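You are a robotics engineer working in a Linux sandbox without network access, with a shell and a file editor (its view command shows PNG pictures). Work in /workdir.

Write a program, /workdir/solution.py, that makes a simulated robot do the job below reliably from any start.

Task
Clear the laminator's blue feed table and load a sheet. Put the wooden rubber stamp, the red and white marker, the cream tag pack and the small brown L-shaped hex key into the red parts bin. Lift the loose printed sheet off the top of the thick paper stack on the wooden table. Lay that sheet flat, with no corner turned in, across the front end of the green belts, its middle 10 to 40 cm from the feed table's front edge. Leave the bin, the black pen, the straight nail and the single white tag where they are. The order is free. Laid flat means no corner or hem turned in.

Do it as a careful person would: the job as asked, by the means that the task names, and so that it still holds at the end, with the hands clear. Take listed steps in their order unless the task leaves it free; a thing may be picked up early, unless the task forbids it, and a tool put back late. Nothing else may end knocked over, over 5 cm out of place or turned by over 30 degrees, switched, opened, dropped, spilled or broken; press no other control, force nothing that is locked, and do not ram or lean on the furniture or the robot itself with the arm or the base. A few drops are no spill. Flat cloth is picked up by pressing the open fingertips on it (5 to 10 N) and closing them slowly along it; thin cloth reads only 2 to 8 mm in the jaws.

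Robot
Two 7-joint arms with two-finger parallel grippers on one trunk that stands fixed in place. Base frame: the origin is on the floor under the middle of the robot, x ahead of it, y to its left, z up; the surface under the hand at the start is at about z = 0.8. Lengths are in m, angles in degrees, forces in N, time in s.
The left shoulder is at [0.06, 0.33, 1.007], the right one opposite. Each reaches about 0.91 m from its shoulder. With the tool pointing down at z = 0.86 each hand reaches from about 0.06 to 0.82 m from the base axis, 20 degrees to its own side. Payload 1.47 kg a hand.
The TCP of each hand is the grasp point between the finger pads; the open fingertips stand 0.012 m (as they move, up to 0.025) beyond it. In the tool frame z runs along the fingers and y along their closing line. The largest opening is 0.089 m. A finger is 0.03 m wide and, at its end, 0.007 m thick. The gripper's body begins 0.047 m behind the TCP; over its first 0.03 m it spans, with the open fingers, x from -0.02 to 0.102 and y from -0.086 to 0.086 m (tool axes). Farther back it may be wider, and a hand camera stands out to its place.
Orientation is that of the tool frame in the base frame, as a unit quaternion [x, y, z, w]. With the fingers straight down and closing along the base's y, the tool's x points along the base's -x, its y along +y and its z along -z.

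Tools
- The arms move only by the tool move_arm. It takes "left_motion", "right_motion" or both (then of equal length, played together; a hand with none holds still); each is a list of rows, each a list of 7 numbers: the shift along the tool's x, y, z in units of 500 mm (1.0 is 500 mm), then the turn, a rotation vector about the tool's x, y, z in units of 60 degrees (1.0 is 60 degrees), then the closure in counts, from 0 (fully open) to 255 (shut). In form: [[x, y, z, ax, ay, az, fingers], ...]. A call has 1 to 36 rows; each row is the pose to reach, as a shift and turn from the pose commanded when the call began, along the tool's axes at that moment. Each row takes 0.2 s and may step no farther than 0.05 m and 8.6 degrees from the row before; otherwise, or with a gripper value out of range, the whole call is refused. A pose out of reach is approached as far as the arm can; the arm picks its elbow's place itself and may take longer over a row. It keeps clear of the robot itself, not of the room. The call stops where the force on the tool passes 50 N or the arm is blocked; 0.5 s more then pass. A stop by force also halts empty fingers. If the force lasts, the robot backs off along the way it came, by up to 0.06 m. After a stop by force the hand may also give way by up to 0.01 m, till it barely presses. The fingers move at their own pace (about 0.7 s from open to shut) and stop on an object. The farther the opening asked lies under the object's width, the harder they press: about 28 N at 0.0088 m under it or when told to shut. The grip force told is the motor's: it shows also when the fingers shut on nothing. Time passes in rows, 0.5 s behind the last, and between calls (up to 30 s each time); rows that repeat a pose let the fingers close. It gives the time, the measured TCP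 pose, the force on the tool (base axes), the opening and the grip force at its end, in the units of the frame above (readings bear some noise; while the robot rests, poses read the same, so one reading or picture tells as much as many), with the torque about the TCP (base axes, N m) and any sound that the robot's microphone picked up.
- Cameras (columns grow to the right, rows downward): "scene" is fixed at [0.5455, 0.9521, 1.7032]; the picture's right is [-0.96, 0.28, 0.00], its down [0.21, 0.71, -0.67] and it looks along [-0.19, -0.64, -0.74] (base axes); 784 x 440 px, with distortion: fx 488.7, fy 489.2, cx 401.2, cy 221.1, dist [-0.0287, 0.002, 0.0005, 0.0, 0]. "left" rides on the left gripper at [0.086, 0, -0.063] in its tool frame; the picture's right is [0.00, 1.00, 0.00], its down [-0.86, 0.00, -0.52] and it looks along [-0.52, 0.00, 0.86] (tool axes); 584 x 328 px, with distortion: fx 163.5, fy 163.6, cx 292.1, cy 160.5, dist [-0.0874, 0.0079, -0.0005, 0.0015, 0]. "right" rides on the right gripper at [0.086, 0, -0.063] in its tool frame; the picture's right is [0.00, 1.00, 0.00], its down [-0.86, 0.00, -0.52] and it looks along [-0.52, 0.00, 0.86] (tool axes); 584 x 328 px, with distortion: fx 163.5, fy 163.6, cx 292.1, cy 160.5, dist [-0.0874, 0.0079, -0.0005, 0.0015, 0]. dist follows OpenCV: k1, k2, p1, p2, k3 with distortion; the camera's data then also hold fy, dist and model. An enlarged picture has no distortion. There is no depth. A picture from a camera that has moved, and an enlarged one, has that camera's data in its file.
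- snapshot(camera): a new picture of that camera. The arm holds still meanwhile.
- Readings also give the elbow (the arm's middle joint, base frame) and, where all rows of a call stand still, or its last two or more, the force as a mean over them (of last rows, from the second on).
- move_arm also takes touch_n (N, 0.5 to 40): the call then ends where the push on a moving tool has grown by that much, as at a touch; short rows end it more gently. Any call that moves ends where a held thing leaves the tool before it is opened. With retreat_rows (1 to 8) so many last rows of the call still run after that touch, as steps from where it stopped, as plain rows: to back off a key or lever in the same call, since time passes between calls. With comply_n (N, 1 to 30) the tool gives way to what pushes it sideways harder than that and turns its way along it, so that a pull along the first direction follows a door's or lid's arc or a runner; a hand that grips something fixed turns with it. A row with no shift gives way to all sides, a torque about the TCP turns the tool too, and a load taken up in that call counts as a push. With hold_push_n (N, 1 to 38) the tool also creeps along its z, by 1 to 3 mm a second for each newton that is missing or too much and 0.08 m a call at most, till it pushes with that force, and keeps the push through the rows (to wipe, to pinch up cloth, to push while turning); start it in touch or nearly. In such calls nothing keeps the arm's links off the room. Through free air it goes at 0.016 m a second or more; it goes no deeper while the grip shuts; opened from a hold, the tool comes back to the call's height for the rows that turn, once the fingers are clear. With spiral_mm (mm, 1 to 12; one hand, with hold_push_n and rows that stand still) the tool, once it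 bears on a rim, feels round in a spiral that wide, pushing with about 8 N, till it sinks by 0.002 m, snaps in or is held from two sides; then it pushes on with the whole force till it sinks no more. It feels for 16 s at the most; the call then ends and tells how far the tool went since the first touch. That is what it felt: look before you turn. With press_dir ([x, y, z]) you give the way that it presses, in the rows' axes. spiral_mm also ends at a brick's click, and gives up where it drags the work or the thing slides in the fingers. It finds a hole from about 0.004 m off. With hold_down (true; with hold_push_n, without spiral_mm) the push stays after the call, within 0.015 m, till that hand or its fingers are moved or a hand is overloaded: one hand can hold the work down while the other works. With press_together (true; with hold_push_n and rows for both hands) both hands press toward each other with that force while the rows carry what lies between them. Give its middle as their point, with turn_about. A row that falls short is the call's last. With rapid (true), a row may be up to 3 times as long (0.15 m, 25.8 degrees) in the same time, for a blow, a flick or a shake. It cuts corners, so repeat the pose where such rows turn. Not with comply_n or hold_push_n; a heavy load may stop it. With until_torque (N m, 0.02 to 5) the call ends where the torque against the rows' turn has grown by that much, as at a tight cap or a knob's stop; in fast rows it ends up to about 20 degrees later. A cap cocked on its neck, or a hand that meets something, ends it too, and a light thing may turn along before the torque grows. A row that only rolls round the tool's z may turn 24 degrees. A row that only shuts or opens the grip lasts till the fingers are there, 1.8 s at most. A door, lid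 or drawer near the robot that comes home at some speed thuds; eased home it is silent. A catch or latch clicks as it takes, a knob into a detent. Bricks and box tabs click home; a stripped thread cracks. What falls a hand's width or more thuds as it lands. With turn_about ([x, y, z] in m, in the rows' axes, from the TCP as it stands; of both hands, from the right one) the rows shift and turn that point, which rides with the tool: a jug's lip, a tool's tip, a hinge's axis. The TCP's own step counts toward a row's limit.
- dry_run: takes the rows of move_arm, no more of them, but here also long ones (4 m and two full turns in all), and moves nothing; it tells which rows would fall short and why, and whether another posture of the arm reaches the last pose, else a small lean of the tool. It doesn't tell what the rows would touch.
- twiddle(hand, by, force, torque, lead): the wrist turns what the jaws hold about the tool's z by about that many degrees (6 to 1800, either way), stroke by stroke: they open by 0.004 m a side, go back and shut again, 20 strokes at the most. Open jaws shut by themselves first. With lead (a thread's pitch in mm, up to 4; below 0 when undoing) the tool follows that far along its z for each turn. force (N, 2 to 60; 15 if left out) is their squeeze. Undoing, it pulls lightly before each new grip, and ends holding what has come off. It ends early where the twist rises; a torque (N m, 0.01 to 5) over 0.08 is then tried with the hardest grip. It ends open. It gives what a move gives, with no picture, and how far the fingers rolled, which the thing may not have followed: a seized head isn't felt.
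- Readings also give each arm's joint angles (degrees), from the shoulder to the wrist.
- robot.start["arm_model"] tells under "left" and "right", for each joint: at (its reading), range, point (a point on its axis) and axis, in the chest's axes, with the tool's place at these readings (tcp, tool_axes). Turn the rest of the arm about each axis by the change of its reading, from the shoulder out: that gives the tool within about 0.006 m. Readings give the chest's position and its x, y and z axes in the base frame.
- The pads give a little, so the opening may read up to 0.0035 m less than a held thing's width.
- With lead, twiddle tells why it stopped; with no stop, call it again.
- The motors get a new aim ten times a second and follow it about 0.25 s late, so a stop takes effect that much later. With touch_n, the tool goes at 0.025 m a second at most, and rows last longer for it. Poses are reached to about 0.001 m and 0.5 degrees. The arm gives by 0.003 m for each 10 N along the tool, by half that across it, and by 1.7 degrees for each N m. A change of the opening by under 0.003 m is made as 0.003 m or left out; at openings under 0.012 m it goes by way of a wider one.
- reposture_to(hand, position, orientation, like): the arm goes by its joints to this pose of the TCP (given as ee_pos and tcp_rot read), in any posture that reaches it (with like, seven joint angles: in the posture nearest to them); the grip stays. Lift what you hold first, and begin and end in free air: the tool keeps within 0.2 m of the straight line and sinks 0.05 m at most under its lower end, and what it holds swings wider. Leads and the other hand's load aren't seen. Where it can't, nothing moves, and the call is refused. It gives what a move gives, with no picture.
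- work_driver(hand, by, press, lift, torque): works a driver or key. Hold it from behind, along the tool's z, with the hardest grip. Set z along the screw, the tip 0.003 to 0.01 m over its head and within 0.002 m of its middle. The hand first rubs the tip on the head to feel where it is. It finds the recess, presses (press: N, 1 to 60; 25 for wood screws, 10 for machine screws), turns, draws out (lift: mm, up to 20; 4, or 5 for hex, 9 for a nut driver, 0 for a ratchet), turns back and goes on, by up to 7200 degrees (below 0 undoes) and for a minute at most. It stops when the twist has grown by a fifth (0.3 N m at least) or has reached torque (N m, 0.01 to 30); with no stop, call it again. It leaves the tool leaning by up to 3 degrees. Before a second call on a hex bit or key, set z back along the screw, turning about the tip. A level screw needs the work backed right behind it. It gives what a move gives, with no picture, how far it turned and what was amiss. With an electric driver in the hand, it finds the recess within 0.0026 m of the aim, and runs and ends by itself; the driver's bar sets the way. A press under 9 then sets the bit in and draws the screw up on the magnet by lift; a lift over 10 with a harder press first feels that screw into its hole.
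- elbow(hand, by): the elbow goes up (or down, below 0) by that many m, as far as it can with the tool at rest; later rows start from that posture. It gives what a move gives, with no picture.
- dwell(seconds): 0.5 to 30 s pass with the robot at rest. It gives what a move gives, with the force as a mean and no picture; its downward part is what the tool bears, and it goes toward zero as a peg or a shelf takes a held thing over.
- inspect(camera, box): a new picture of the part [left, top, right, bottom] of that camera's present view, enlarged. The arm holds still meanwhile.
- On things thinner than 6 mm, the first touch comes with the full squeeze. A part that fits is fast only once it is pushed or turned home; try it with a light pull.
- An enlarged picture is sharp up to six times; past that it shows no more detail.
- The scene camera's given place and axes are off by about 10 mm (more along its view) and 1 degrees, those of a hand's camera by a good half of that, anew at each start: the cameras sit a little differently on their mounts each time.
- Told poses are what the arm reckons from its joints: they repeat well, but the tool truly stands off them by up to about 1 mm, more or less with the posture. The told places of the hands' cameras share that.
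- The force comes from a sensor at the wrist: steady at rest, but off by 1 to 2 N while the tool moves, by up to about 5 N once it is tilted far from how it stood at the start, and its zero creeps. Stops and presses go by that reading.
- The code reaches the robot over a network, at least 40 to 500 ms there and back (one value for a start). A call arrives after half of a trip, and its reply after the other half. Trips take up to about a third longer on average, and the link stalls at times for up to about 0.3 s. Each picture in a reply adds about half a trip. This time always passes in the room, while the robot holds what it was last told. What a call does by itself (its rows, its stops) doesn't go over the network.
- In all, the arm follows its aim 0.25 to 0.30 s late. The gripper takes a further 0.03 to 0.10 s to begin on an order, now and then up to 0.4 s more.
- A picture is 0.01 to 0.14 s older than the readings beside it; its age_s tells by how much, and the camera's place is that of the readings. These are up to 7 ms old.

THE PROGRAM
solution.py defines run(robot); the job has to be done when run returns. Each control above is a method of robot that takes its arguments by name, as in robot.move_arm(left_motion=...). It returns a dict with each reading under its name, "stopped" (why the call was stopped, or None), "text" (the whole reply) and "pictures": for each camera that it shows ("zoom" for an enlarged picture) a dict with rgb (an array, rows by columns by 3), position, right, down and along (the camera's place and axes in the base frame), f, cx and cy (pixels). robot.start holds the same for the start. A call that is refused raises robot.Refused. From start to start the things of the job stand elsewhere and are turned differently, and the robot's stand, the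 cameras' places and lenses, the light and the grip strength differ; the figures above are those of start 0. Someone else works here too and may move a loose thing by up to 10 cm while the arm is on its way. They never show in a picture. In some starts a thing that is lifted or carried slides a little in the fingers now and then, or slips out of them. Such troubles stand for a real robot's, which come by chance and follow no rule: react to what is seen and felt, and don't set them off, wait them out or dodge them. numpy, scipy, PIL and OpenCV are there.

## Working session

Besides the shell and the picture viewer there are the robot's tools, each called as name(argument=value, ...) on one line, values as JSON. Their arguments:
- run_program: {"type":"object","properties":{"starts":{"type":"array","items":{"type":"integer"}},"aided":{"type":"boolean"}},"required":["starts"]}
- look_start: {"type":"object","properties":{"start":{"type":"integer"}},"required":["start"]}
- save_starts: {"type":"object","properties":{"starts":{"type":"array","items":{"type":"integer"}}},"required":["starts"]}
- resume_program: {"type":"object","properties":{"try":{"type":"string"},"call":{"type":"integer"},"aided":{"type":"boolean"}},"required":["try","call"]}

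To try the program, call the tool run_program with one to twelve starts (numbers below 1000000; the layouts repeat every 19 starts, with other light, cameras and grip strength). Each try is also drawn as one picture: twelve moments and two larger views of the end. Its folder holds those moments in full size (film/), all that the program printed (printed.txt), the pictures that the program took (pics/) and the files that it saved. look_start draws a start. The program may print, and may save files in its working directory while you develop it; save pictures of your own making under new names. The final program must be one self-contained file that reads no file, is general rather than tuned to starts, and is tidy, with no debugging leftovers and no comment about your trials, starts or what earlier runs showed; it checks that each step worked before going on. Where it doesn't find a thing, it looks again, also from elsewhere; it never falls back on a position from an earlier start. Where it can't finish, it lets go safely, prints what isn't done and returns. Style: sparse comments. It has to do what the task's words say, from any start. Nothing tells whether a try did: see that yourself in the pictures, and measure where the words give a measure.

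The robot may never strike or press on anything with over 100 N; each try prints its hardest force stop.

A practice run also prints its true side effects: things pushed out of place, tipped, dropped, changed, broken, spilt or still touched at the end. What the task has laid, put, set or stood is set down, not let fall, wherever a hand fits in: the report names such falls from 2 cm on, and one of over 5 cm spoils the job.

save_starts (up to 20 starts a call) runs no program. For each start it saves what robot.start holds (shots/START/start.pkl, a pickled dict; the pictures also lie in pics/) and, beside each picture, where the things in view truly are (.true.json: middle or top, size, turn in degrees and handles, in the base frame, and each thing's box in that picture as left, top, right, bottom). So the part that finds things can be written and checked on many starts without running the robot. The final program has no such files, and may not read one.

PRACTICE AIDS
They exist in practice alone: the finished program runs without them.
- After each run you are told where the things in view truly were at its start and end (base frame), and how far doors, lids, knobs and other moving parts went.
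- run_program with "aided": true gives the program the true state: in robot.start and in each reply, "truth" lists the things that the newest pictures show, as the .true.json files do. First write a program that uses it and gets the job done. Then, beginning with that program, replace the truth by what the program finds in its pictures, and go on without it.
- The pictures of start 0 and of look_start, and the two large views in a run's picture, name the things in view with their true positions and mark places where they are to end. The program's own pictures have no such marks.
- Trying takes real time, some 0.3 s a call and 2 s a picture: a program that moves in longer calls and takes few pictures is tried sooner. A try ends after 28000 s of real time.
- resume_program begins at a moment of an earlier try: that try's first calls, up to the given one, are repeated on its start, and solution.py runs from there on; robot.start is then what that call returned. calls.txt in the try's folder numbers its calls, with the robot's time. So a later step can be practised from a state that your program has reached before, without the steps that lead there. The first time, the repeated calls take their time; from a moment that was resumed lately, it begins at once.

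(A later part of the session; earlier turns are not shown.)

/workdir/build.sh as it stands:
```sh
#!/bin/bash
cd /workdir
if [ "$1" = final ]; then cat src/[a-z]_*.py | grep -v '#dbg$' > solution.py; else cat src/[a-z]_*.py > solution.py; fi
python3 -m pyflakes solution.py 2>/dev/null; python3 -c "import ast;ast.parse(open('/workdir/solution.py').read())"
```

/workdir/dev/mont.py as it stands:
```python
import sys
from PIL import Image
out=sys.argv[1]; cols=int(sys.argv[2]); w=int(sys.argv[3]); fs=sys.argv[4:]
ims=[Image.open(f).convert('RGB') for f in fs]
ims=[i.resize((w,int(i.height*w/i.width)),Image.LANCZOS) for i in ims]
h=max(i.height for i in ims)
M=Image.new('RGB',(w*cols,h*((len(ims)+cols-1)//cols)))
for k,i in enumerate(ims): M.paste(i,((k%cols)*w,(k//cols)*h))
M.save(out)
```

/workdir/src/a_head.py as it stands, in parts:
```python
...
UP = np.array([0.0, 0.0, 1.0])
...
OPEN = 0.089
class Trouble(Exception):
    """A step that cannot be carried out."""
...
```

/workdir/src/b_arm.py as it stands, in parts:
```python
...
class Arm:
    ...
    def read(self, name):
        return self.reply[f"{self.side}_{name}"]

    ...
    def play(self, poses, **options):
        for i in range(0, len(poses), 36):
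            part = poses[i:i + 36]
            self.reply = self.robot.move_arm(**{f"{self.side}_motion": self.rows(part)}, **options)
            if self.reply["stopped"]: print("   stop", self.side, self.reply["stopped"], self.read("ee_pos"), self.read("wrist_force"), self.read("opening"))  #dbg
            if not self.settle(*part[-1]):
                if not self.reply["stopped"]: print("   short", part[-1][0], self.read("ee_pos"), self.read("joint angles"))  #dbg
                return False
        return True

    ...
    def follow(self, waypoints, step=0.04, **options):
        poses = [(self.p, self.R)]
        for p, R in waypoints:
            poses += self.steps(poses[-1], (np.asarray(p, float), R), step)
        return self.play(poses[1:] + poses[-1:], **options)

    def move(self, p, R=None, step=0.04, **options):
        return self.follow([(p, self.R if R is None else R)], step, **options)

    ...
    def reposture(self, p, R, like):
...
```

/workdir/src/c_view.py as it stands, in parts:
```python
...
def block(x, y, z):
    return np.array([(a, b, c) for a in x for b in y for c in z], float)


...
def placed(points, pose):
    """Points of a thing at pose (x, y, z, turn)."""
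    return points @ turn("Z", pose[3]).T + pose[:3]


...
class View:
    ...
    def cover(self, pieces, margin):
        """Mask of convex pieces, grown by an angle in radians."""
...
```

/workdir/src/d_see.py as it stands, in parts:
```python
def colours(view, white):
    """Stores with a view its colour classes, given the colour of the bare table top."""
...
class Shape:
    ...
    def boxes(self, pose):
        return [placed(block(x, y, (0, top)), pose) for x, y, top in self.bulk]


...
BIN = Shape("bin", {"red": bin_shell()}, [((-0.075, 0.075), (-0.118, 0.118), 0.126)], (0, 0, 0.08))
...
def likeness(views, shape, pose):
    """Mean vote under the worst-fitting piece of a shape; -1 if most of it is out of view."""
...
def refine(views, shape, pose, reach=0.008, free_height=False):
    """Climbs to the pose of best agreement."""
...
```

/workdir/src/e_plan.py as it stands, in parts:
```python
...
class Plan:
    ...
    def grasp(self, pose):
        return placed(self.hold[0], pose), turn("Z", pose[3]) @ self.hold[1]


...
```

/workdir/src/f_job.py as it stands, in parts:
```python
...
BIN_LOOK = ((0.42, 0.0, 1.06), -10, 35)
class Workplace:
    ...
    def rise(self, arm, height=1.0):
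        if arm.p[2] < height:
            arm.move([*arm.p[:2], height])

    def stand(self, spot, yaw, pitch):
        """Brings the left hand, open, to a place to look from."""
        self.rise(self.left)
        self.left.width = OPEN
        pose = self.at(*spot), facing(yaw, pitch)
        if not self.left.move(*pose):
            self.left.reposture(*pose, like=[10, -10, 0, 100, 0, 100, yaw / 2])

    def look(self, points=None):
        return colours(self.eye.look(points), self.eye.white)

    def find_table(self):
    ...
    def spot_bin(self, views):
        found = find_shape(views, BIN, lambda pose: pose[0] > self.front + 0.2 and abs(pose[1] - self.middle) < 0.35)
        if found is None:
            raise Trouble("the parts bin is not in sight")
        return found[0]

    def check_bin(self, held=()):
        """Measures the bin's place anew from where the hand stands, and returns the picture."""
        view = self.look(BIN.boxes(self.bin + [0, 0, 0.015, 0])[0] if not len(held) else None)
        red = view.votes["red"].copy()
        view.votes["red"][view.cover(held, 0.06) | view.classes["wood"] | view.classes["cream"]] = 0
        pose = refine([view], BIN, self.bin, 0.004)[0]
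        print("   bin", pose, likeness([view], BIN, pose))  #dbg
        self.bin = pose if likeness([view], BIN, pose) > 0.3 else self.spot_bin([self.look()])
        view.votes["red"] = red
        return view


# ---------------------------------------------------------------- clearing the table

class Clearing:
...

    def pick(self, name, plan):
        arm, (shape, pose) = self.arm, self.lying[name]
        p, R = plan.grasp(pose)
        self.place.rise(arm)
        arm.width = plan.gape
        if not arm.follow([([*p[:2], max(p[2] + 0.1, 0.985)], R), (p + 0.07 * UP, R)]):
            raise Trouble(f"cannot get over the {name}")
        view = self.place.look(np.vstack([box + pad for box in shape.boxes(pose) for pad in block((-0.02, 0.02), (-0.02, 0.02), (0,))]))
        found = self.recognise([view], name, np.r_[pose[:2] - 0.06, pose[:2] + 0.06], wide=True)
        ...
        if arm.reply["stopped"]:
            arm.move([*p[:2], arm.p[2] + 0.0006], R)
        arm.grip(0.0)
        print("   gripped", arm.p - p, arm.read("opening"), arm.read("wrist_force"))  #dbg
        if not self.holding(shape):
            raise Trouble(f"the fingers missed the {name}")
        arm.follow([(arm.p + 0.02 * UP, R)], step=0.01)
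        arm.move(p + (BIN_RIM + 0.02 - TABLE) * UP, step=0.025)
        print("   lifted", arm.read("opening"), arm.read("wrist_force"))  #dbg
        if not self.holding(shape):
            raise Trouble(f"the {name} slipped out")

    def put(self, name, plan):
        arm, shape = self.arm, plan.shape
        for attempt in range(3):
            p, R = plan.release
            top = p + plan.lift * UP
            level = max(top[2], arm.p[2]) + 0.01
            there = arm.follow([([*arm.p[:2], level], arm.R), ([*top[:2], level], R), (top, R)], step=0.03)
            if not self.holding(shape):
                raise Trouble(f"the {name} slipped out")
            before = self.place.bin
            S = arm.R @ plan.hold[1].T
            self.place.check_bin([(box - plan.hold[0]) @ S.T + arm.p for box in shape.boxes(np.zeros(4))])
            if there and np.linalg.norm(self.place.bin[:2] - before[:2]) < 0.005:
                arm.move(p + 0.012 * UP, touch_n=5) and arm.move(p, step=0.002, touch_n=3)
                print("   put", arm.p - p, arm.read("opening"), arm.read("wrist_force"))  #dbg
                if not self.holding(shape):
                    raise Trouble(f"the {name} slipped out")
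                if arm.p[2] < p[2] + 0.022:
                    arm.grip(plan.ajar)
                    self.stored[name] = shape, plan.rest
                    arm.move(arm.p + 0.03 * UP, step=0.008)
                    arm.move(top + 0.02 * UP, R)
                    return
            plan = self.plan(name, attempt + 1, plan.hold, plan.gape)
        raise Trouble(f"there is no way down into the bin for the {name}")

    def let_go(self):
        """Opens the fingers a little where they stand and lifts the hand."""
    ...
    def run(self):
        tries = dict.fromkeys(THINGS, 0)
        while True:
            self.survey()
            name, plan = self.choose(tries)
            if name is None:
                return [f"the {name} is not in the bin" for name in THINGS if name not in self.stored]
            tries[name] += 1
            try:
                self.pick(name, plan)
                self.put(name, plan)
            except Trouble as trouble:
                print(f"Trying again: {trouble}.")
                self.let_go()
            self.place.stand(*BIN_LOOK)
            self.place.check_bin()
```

View /workdir/runs/007_start0/film.png

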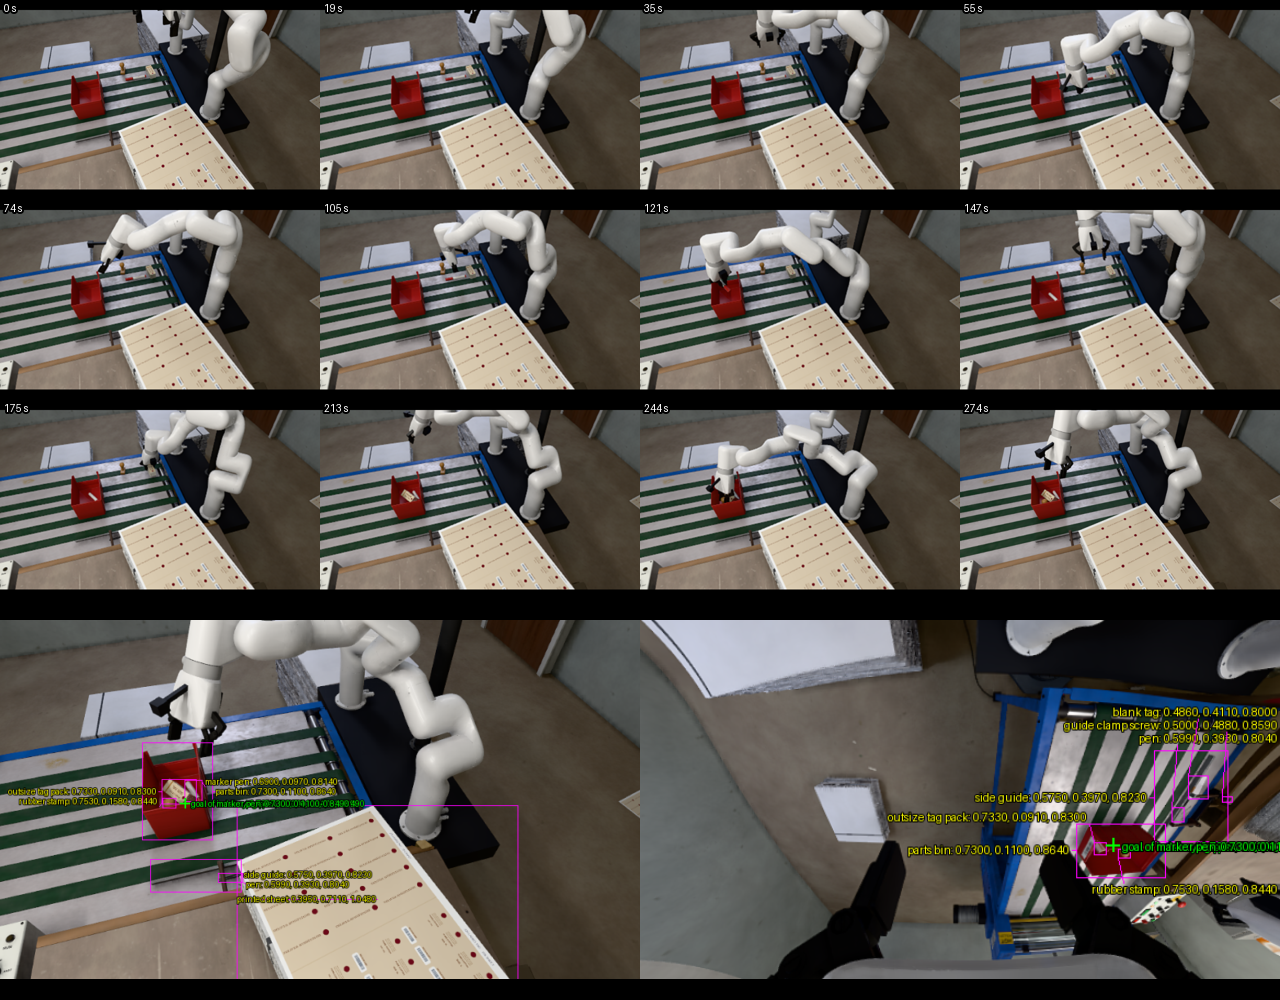

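```bash
cd /workdir; python3 dev/mont.py m.png 3 584 runs/007_start0/pics/{029,040,051,068,078,088,105,122,155}*.png; head -c 1500 runs/007_start0/calls.txt; grep -c . runs/007_start0/calls.txt
```

```text
1 3.4 s move_arm
2 5.6 s reposture_to
3 8.6 s move_arm
4 8.7 s snapshot
5 9.9 s move_arm
6 12.9 s move_arm
7 13.0 s snapshot
8 16.3 s move_arm
9 16.5 s snapshot
10 19.2 s move_arm
11 19.3 s snapshot
12 22.0 s move_arm
13 22.1 s snapshot
14 23.3 s move_arm
15 25.1 s move_arm
16 25.2 s snapshot
17 29.3 s move_arm
18 29.4 s inspect
19 34.9 s move_arm
20 35.0 s inspect
21 35.2 s inspect
22 42.8 s move_arm
23 42.9 s inspect
24 44.1 s move_arm
25 46.8 s move_arm
26 49.1 s move_arm
27 50.1 s move_arm
28 52.0 s move_arm
29 53.4 s move_arm
30 55.5 s move_arm
31 60.3 s move_arm
32 60.4 s snapshot
33 63.0 s move_arm
34 63.1 s snapshot
35 65.7 s move_arm
36 65.8 s snapshot
37 68.6 s move_arm
38 69.8 s move_arm
39 73.6 s move_arm
40 73.7 s inspect
41 77.1 s move_arm
42 77.2 s inspect
43 77.4 s inspect
44 83.0 s move_arm
45 83.1 s inspect
46 87.2 s move_arm
47 87.3 s inspect
48 87.5 s inspect
49 90.4 s move_arm
50 90.5 s inspect
51 93.8 s move_arm
52 93.9 s inspect
53 105.2 s move_arm
54 105.3 s inspect
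55 106.5 s move_arm
56 109.1 s move_arm
57 111.0 s move_arm
58 112.8 s move_arm
59 114.3 s move_arm
60 116.3 s move_arm
61 120.6 s move_arm
62 120.7 s snapshot
63 126.9 s move_arm
64 129.1 s move_arm
65 130.7 s move_arm
66 132.4 s move_arm
67 134.0 s move_arm
68 135.1 s move_arm
69 137.9 s move_arm
70 138.1 s inspect
71 141.4 s move_arm
72 141.5 s inspect
73 141.7 s inspect
74 147.2 s move_arm
75 147.3 s inspect
76 151.3 s move_arm
77 151.4 s inspect
78 151.6 s inspect
79 154.4 s move_arm
8140
```

View /workdir/m.png

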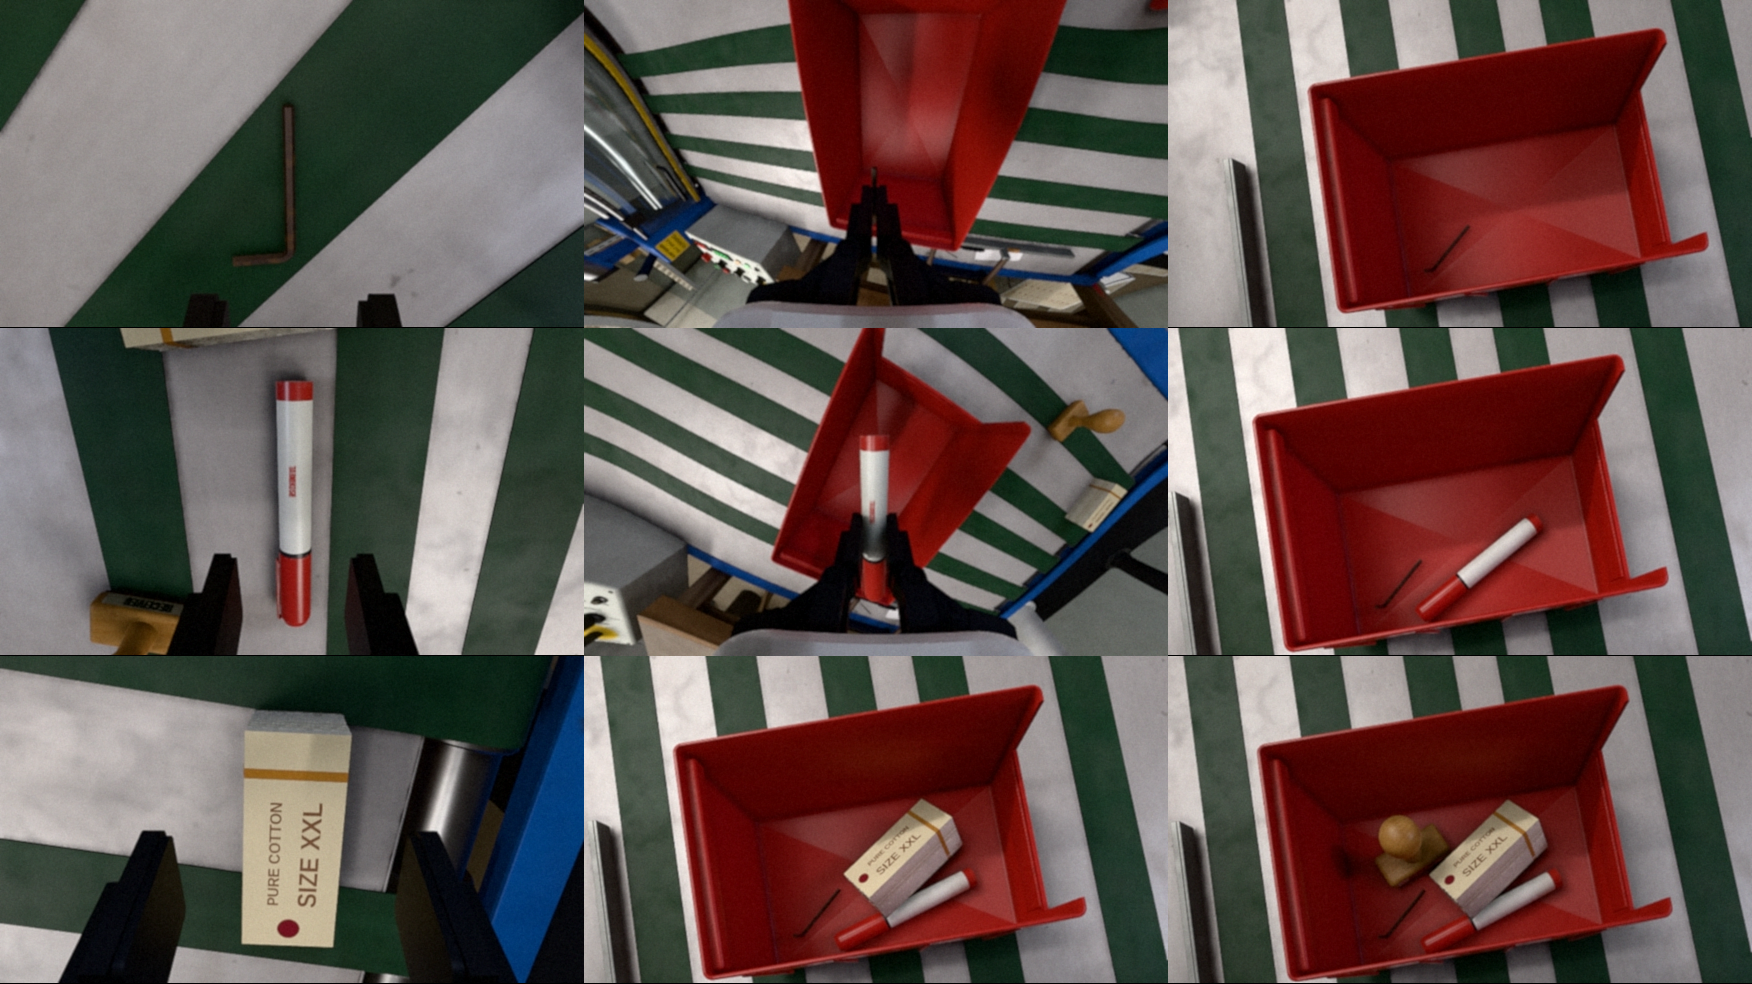

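```bash
cd /workdir; python3 - <<'EOF'
s=open('src/f_job.py').read()
a=s.index("    def check_bin(self"); b=s.index("# ---------------------------------------------------------------- clearing")
s=s[:a]+'''    def measure_bin(self, held=list):
        """Measures the bin's place anew and returns the picture; `held` gives the bulk of what the hand holds."""
        self.stand(*BIN_LOOK)
        view = self.look(BIN.boxes(self.bin + [0, 0, 0.015, 0])[0], held())
        view.votes["red"][view.classes["wood"] | view.classes["cream"] | view.cover(self.contents(), 0.02)] = 0
        pose = refine([view], BIN, self.bin, 0.004)[0]
        print("   bin", pose, likeness([view], BIN, pose))  #dbg
        self.bin = pose if likeness([view], BIN, pose) > 0.3 else self.spot_bin([self.look(None, held())])
        return view

    def contents(self):
        return [placed(block((-0.05, 0.05), (-0.08, 0.09), (0.0, 0.02)), self.bin)]


'''+s[b:]
s=s.replace('''    def look(self, points=None):
        return colours(self.eye.look(points), self.eye.white)
''','''    def look(self, points=None, held=()):
        view = self.eye.look(points)
        view.hand += held
        return colours(view, self.eye.white)
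''')
s=s.replace('''        """Brings the left hand, open, to a place to look from."""
        self.rise(self.left)
        self.left.width = OPEN
''','''        """Brings the left hand to a place to look from; empty fingers open on the way."""
        self.rise(self.left)
        if self.left.width:
            self.left.width = OPEN
''')
s=s.replace('''            self.left.reposture(*pose, like=[10, -10, 0, 100, 0, 100, yaw / 2])
''','''            self.left.reposture(*pose, like=[10, -10, 0, 100, 0, 100, yaw / 2])
        print("   stand", yaw, self.left.read("joint angles"), self.left.read("elbow"))  #dbg
''')
old=s[s.index("            before = self.place.bin\n"):s.index("                arm.move(p + 0.012 * UP, touch_n=5) and")]
s=s.replace(old,'''            view = self.place.look(None, self.held(plan))
            view.votes["red"][view.cover(self.place.contents(), 0.02)] = 0
            print("   over bin", likeness([view], BIN, self.place.bin), arm.read("joint angles"), arm.read("elbow"))  #dbg
            if there and likeness([view], BIN, self.place.bin) > 0.1:
''')
s=s.replace('''                    return
            plan = self.plan(name, attempt + 1, plan.hold, plan.gape)
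        raise Trouble(f"there is no way down into the bin for the {name}")
''','''                    return
            self.place.measure_bin(lambda: self.held(plan))
            plan = self.plan(name, attempt + 1, plan.hold, plan.gape)
        p, R = plan.grasp(self.lying[name][1])
        arm.follow([([*p[:2], 1.0], R), (p + 0.06 * UP, R)])
        arm.move(p, touch_n=3)
        raise Trouble(f"there is no way down into the bin for the {name}")
''')
s=s.replace('''    def pick(self, name, plan):''','''    def held(self, plan):
        axes = self.arm.R @ plan.hold[1].T
        return [(box - plan.hold[0]) @ axes.T + self.arm.p for box in plan.shape.boxes(np.zeros(4))]

    def pick(self, name, plan):''')
s=s.replace('''            self.place.stand(*BIN_LOOK)
            self.place.check_bin()
''','''            self.place.measure_bin()
''')
s=s.replace('''        print("   lifted", arm.read("opening"), arm.read("wrist_force"))  #dbg''','''        print("   lifted", arm.read("opening"), arm.read("wrist_force"), arm.read("joint angles"), arm.read("elbow"))  #dbg''')
open('src/f_job.py','w').write(s)
s=open('src/b_arm.py').read()
s=s.replace('''self.reply["stopped"], self.read("ee_pos")''','''self.reply["stopped"][:90], self.read("ee_pos")''')
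open('src/b_arm.py','w').write(s)
EOF
./build.sh
```

```text
(no output)
```

run_program(starts=[1,4,5,12,13,14])

```text
start 1: the program ran to its end; ended at 264 s after 127 calls; force stops 0; side effects: none; picture: runs/008_start1/film.png
truly, at the start (base frame, m): rubber stamp middle [0.5, 0.326, 0.84], turned -81.0 degrees; parts bin middle [0.73, 0.21, 0.864], turned 0.0 degrees; hex key middle [0.587, 0.32, 0.803], turned -29.0 degrees; outsize tag pack middle [0.322, 0.209, 0.819], turned -11.0 degrees; marker pen middle [0.468, 0.05, 0.809], turned 161.0 degrees; printed sheet middle [0.395, 0.811, 1.048], its own corners [[0.2, 1.005, 1.048], [0.291, 0.557, 1.048], [0.59, 0.618, 1.048], [0.499, 1.066, 1.048]], 100% lying open; feed belts top [0.44, 0.215, 0.802], turned -90.0 degrees
truly, at the end (base frame, m): rubber stamp middle [0.709, 0.205, 0.852], turned 175.0 degrees; parts bin middle [0.73, 0.21, 0.864], turned 0.0 degrees; hex key middle [0.77, 0.27, 0.807], turned -96.0 degrees; outsize tag pack middle [0.729, 0.161, 0.833], turned 0.0 degrees; marker pen middle [0.741, 0.223, 0.814], turned 118.0 degrees; printed sheet middle [0.395, 0.811, 1.048], its own corners [[0.2, 1.005, 1.048], [0.291, 0.557, 1.048], [0.59, 0.618, 1.048], [0.499, 1.066, 1.048]], 100% lying open; feed belts top [0.44, 0.215, 0.802], turned -90.0 degrees; side guide middle [0.576, 0.497, 0.823], slid to 0.0 (shut 0.0, open 0.03); pen cap middle [0.551, 0.493, 0.805], turned -89.0 degrees; blank tag middle [0.487, 0.511, 0.8], its own corners [[0.434, 0.521, 0.8], [0.443, 0.48, 0.8], [0.539, 0.501, 0.8], [0.53, 0.542, 0.8]], 100% lying open; guide clamp screw middle [0.5, 0.588, 0.859], turned to 0.0 degrees (shut 0.0, open 180.0); pen middle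 [0.599, 0.493, 0.804], turned -89.0 degrees; front belt roller middle [0.254, 0.216, 0.774], turned to 0.0 degrees (shut 0.0, open 360.0); nail middle [0.592, 0.53, 0.801], turned -32.0 degrees
truly, parts that move: front belt roller turns from 0 (shut) to 360 (open) degrees: 0 at the start, 0 to 0 on the way, 0 at the end; side guide slides from 0 (shut) to 30 (open) mm: 0 at the start, 0 to 0 on the way, 0 at the end; guide clamp screw turns from 0 (shut) to 180 (open) degrees: 0 at the start, 0 to 0 on the way, 0 at the end; conveyor belts slides from 0 (shut) to 500000 (open) mm: 0 at the start, 0 to 0 on the way, 0 at the end

start 4: the program ran to its end; ended at 251 s after 135 calls; force stops 0; side effects: hex key was dropped, not set down; hex key was let fall 15 cm into its place; picture: runs/008_start4/film.png
truly, at the start (base frame, m): rubber stamp middle [0.563, 0.269, 0.84], turned -76.0 degrees; parts bin middle [0.73, 0.16, 0.864], turned 0.0 degrees; hex key middle [0.417, 0.071, 0.803], turned -66.0 degrees; outsize tag pack middle [0.524, 0.213, 0.819], turned -26.0 degrees; marker pen middle [0.396, -0.002, 0.809], turned -171.0 degrees; printed sheet middle [0.395, 0.761, 1.048], its own corners [[0.2, 0.955, 1.048], [0.291, 0.507, 1.048], [0.59, 0.568, 1.048], [0.499, 1.016, 1.048]], 100% lying open; feed belts top [0.44, 0.165, 0.802], turned -90.0 degrees
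truly, at the end (base frame, m): rubber stamp middle [0.722, 0.182, 0.846], turned -102.0 degrees; parts bin middle [0.687, 0.186, 0.864], turned 0.0 degrees; hex key middle [0.741, 0.161, 0.807], turned 39.0 degrees; outsize tag pack middle [0.688, 0.129, 0.834], turned -3.0 degrees; marker pen middle [0.686, 0.195, 0.815], turned 62.0 degrees; printed sheet middle [0.395, 0.761, 1.048], its own corners [[0.2, 0.955, 1.048], [0.291, 0.507, 1.048], [0.59, 0.568, 1.048], [0.499, 1.016, 1.048]], 100% lying open; feed belts top [0.44, 0.165, 0.802], turned -90.0 degrees; side guide middle [0.576, 0.447, 0.823], slid to 0.0 (shut 0.0, open 0.03); pen middle [0.599, 0.443, 0.804], turned -89.0 degrees; pen cap middle [0.551, 0.443, 0.805], turned -89.0 degrees; nail middle [0.592, 0.48, 0.801], turned -32.0 degrees; guide clamp screw middle [0.5, 0.538, 0.859], turned to 0.0 degrees (shut 0.0, open 180.0); blank tag middle [0.487, 0.461, 0.8], its own corners [[0.434, 0.471, 0.8], [0.443, 0.43, 0.8], [0.539, 0.451, 0.8], [0.53, 0.492, 0.8]], 100% lying open
truly, parts that move: front belt roller turns from 0 (shut) to 360 (open) degrees: 0 at the start, 0 to 0 on the way, 0 at the end; side guide slides from 0 (shut) to 30 (open) mm: 0 at the start, 0 to 0 on the way, 0 at the end; guide clamp screw turns from 0 (shut) to 180 (open) degrees: 0 at the start, 0 to 0 on the way, 0 at the end; conveyor belts slides from 0 (shut) to 500000 (open) mm: -0 at the start, -0 to -0 on the way, -0 at the end

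start 5: the program ran to its end; ended at 362 s after 168 calls; force stops 0; side effects: none; picture: runs/008_start5/film.png
truly, at the start (base frame, m): rubber stamp middle [0.502, 0.271, 0.84], turned -150.0 degrees; parts bin middle [0.73, 0.16, 0.864], turned 0.0 degrees; hex key middle [0.423, 0.274, 0.803], turned -165.0 degrees; outsize tag pack middle [0.367, 0.372, 0.819], turned 165.0 degrees; marker pen middle [0.381, 0.019, 0.809], turned -6.0 degrees; printed sheet middle [0.395, 0.761, 1.048], its own corners [[0.2, 0.955, 1.048], [0.291, 0.507, 1.048], [0.59, 0.568, 1.048], [0.499, 1.016, 1.048]], 100% lying open; feed belts top [0.44, 0.165, 0.802], turned -90.0 degrees; printed sheet bundle middle [0.394, 0.791, 1.032], turned -79.0 degrees; printed sheet bundle middle [0.395, 0.791, 1.009], turned -78.0 degrees; printed sheet bundle middle [0.396, 0.791, 0.987], turned -79.0 degrees; printed sheet bundle middle [0.395, 0.792, 0.964], turned -79.0 degrees; guide clamp screw middle [0.5, 0.538, 0.859], turned to 0.0 degrees (shut 0.0, open 180.0); printed sheet bundle middle [0.395, 0.791, 0.941], turned -79.0 degrees; front belt roller middle [0.254, 0.166, 0.774], turned to 0.0 degrees (shut 0.0, open 360.0); blank tag middle [0.486, 0.461, 0.8], its own corners [[0.434, 0.471, 0.8], [0.443, 0.43, 0.8], [0.539, 0.451, 0.8], [0.53, 0.492, 0.8]], 100% lying open
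truly, at the end (base frame, m): rubber stamp middle [0.717, 0.115, 0.844], turned 120.0 degrees; parts bin middle [0.73, 0.16, 0.864], turned 0.0 degrees; hex key middle [0.423, 0.269, 0.803], turned -164.0 degrees; outsize tag pack middle [0.722, 0.17, 0.84], turned -167.0 degrees; marker pen middle [0.733, 0.172, 0.814], turned -62.0 degrees; printed sheet middle [0.395, 0.761, 1.048], its own corners [[0.2, 0.955, 1.048], [0.291, 0.507, 1.048], [0.59, 0.568, 1.048], [0.499, 1.016, 1.048]], 100% lying open; feed belts top [0.44, 0.165, 0.802], turned -90.0 degrees; side guide middle [0.575, 0.447, 0.823], slid to 0.0 (shut 0.0, open 0.03); pen cap middle [0.551, 0.443, 0.805], turned -89.0 degrees; blank tag middle [0.486, 0.461, 0.8], its own corners [[0.434, 0.471, 0.8], [0.443, 0.43, 0.8], [0.539, 0.451, 0.8], [0.53, 0.492, 0.8]], 100% lying open; guide clamp screw middle [0.5, 0.538, 0.859], turned to 0.0 degrees (shut 0.0, open 180.0); pen middle [0.599, 0.443, 0.804], turned -89.0 degrees; front belt roller middle [0.254, 0.166, 0.774], turned to 0.0 degrees (shut 0.0, open 360.0); nail middle [0.592, 0.481, 0.801], turned -32.0 degrees
truly, parts that move: guide clamp screw turns from 0 (shut) to 180 (open) degrees: 0 at the start, 0 to 0 on the way, 0 at the end; front belt roller turns from 0 (shut) to 360 (open) degrees: 0 at the start, 0 to 0 on the way, 0 at the end; side guide slides from 0 (shut) to 30 (open) mm: 0 at the start, 0 to 0 on the way, 0 at the end; knee stop slides from 0 (shut) to 8 (open) mm: 0 at the start, 0 to 0 on the way, 0 at the end; conveyor belts slides from 0 (shut) to 500000 (open) mm: 0.1 at the start, 0.1 to 0.1 on the way, 0.1 at the end

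start 12: the program ran to its end; ended at 414 s after 205 calls; force stops 0; side effects: none; picture: runs/008_start12/film.png
truly, at the start (base frame, m): rubber stamp middle [0.608, 0.113, 0.84], turned 77.0 degrees; parts bin middle [0.73, 0.11, 0.864], turned 0.0 degrees; hex key middle [0.385, -0.059, 0.803], turned -31.0 degrees; outsize tag pack middle [0.428, 0.187, 0.819], turned -124.0 degrees; marker pen middle [0.531, -0.029, 0.809], turned 7.0 degrees; printed sheet middle [0.395, 0.711, 1.048], its own corners [[0.2, 0.905, 1.048], [0.291, 0.457, 1.048], [0.59, 0.518, 1.048], [0.499, 0.966, 1.048]], 100% lying open; feed belts top [0.44, 0.115, 0.802], turned -90.0 degrees
truly, at the end (base frame, m): rubber stamp middle [0.723, 0.066, 0.844], turned 78.0 degrees; parts bin middle [0.73, 0.11, 0.864], turned 0.0 degrees; hex key middle [0.378, -0.056, 0.802], turned -26.0 degrees; outsize tag pack middle [0.729, 0.134, 0.841], turned -134.0 degrees; marker pen middle [0.745, 0.133, 0.814], turned 120.0 degrees; printed sheet middle [0.395, 0.711, 1.048], its own corners [[0.2, 0.905, 1.048], [0.291, 0.457, 1.048], [0.59, 0.518, 1.048], [0.499, 0.966, 1.048]], 100% lying open; feed belts top [0.44, 0.115, 0.802], turned -90.0 degrees; side guide middle [0.576, 0.397, 0.823], slid to 0.0 (shut 0.0, open 0.03); pen cap middle [0.551, 0.393, 0.805], turned -89.0 degrees; blank tag middle [0.487, 0.411, 0.8], its own corners [[0.434, 0.421, 0.8], [0.443, 0.38, 0.8], [0.539, 0.401, 0.8], [0.53, 0.442, 0.8]], 100% lying open; guide clamp screw middle [0.5, 0.488, 0.859], turned to 0.0 degrees (shut 0.0, open 180.0); pen middle [0.599, 0.393, 0.804], turned -89.0 degrees; front belt roller middle [0.254, 0.116, 0.774], turned to 0.0 degrees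 (shut 0.0, open 360.0); nail middle [0.592, 0.43, 0.801], turned -32.0 degrees
truly, parts that move: front belt roller turns from 0 (shut) to 360 (open) degrees: 0 at the start, 0 to 0 on the way, 0 at the end; side guide slides from 0 (shut) to 30 (open) mm: 0 at the start, 0 to 0 on the way, 0 at the end; guide clamp screw turns from 0 (shut) to 180 (open) degrees: 0 at the start, 0 to 0 on the way, 0 at the end; conveyor belts slides from 0 (shut) to 500000 (open) mm: 0 at the start, 0 to 0 on the way, 0 at the end

start 13: the program ran to its end; ended at 439 s after 239 calls; force stops 1, the hardest at 50 N; side effects: none; picture: runs/008_start13/film.png
truly, at the start (base frame, m): rubber stamp middle [0.522, 0.218, 0.84], turned 151.0 degrees; parts bin middle [0.78, 0.06, 0.864], turned 0.0 degrees; hex key middle [0.363, 0.067, 0.803], turned -172.0 degrees; outsize tag pack middle [0.493, 0.125, 0.819], turned -165.0 degrees; marker pen middle [0.555, -0.089, 0.809], turned -27.0 degrees; printed sheet middle [0.445, 0.661, 1.048], its own corners [[0.25, 0.855, 1.048], [0.341, 0.407, 1.048], [0.64, 0.468, 1.048], [0.549, 0.916, 1.048]], 100% lying open; feed belts top [0.49, 0.065, 0.802], turned -90.0 degrees; front belt roller middle [0.304, 0.066, 0.774], turned to 0.0 degrees (shut 0.0, open 360.0)
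truly, at the end (base frame, m): rubber stamp middle [0.769, 0.056, 0.844], turned 101.0 degrees; parts bin middle [0.78, 0.06, 0.864], turned 0.0 degrees; outsize tag pack middle [0.637, 0.127, 0.818], turned 178.0 degrees; marker pen middle [0.809, 0.042, 0.815], turned -79.0 degrees; printed sheet middle [0.445, 0.661, 1.043], its own corners [[0.25, 0.855, 1.043], [0.341, 0.407, 1.043], [0.64, 0.468, 1.043], [0.549, 0.916, 1.043]], 100% lying open; feed belts top [0.49, 0.065, 0.802], turned -90.0 degrees; side guide middle [0.626, 0.347, 0.823], slid to 0.0 (shut 0.0, open 0.03); pen cap middle [0.601, 0.343, 0.805], turned -89.0 degrees; blank tag middle [0.537, 0.361, 0.8], its own corners [[0.484, 0.371, 0.8], [0.493, 0.33, 0.8], [0.589, 0.351, 0.8], [0.58, 0.392, 0.8]], 100% lying open; guide clamp screw middle [0.55, 0.438, 0.859], turned to 0.0 degrees (shut 0.0, open 180.0); pen middle [0.649, 0.343, 0.804], turned -89.0 degrees; front belt roller middle [0.304, 0.066, 0.774], turned to 0.0 degrees (shut 0.0, open 360.0)
truly, parts that move: front belt roller turns from 0 (shut) to 360 (open) degrees: 0 at the start, 0 to 0 on the way, 0 at the end; side guide slides from 0 (shut) to 30 (open) mm: 0 at the start, 0 to 0 on the way, 0 at the end; guide clamp screw turns from 0 (shut) to 180 (open) degrees: 0 at the start, 0 to 0 on the way, 0 at the end; conveyor belts slides from 0 (shut) to 500000 (open) mm: 0 at the start, -0.4 to 0.1 on the way, -0.4 at the end

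start 14: the program ran to its end; ended at 394 s after 168 calls; force stops 1, the hardest at 50 N; side effects: none; picture: runs/008_start14/film.png
truly, at the start (base frame, m): rubber stamp middle [0.492, 0.156, 0.84], turned 6.0 degrees; parts bin middle [0.73, 0.16, 0.864], turned 0.0 degrees; hex key middle [0.444, 0.373, 0.803], turned -96.0 degrees; outsize tag pack middle [0.394, 0.22, 0.819], turned 22.0 degrees; marker pen middle [0.548, 0.03, 0.809], turned 1.0 degrees; printed sheet middle [0.395, 0.761, 1.048], its own corners [[0.2, 0.955, 1.048], [0.291, 0.507, 1.048], [0.59, 0.568, 1.048], [0.499, 1.016, 1.048]], 100% lying open; feed belts top [0.44, 0.165, 0.802], turned -90.0 degrees
truly, at the end (base frame, m): rubber stamp middle [0.711, 0.149, 0.853], turned 4.0 degrees; parts bin middle [0.73, 0.16, 0.864], turned 0.0 degrees; hex key middle [0.444, 0.374, 0.803], turned -94.0 degrees; outsize tag pack middle [0.723, 0.11, 0.834], turned -4.0 degrees; marker pen middle [0.739, 0.164, 0.815], turned -66.0 degrees; printed sheet middle [0.395, 0.761, 1.048], its own corners [[0.2, 0.955, 1.048], [0.291, 0.507, 1.048], [0.59, 0.568, 1.048], [0.499, 1.016, 1.048]], 100% lying open; feed belts top [0.44, 0.165, 0.802], turned -90.0 degrees; side guide middle [0.575, 0.447, 0.823], slid to 0.0 (shut 0.0, open 0.03); pen cap middle [0.551, 0.443, 0.805], turned -89.0 degrees; blank tag middle [0.486, 0.461, 0.8], its own corners [[0.434, 0.471, 0.8], [0.443, 0.43, 0.8], [0.539, 0.451, 0.8], [0.53, 0.492, 0.8]], 100% lying open; guide clamp screw middle [0.5, 0.538, 0.859], turned to 0.0 degrees (shut 0.0, open 180.0); pen middle [0.599, 0.443, 0.804], turned -89.0 degrees; front belt roller middle [0.254, 0.166, 0.774], turned to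 0.0 degrees (shut 0.0, open 360.0)
truly, parts that move: front belt roller turns from 0 (shut) to 360 (open) degrees: 0 at the start, 0 to 0 on the way, 0 at the end; side guide slides from 0 (shut) to 30 (open) mm: 0 at the start, 0 to 0 on the way, 0 at the end; guide clamp screw turns from 0 (shut) to 180 (open) degrees: 0 at the start, 0 to 0 on the way, 0 at the end; conveyor belts slides from 0 (shut) to 500000 (open) mm: 0 at the start, 0 to 0 on the way, 0 at the end
```

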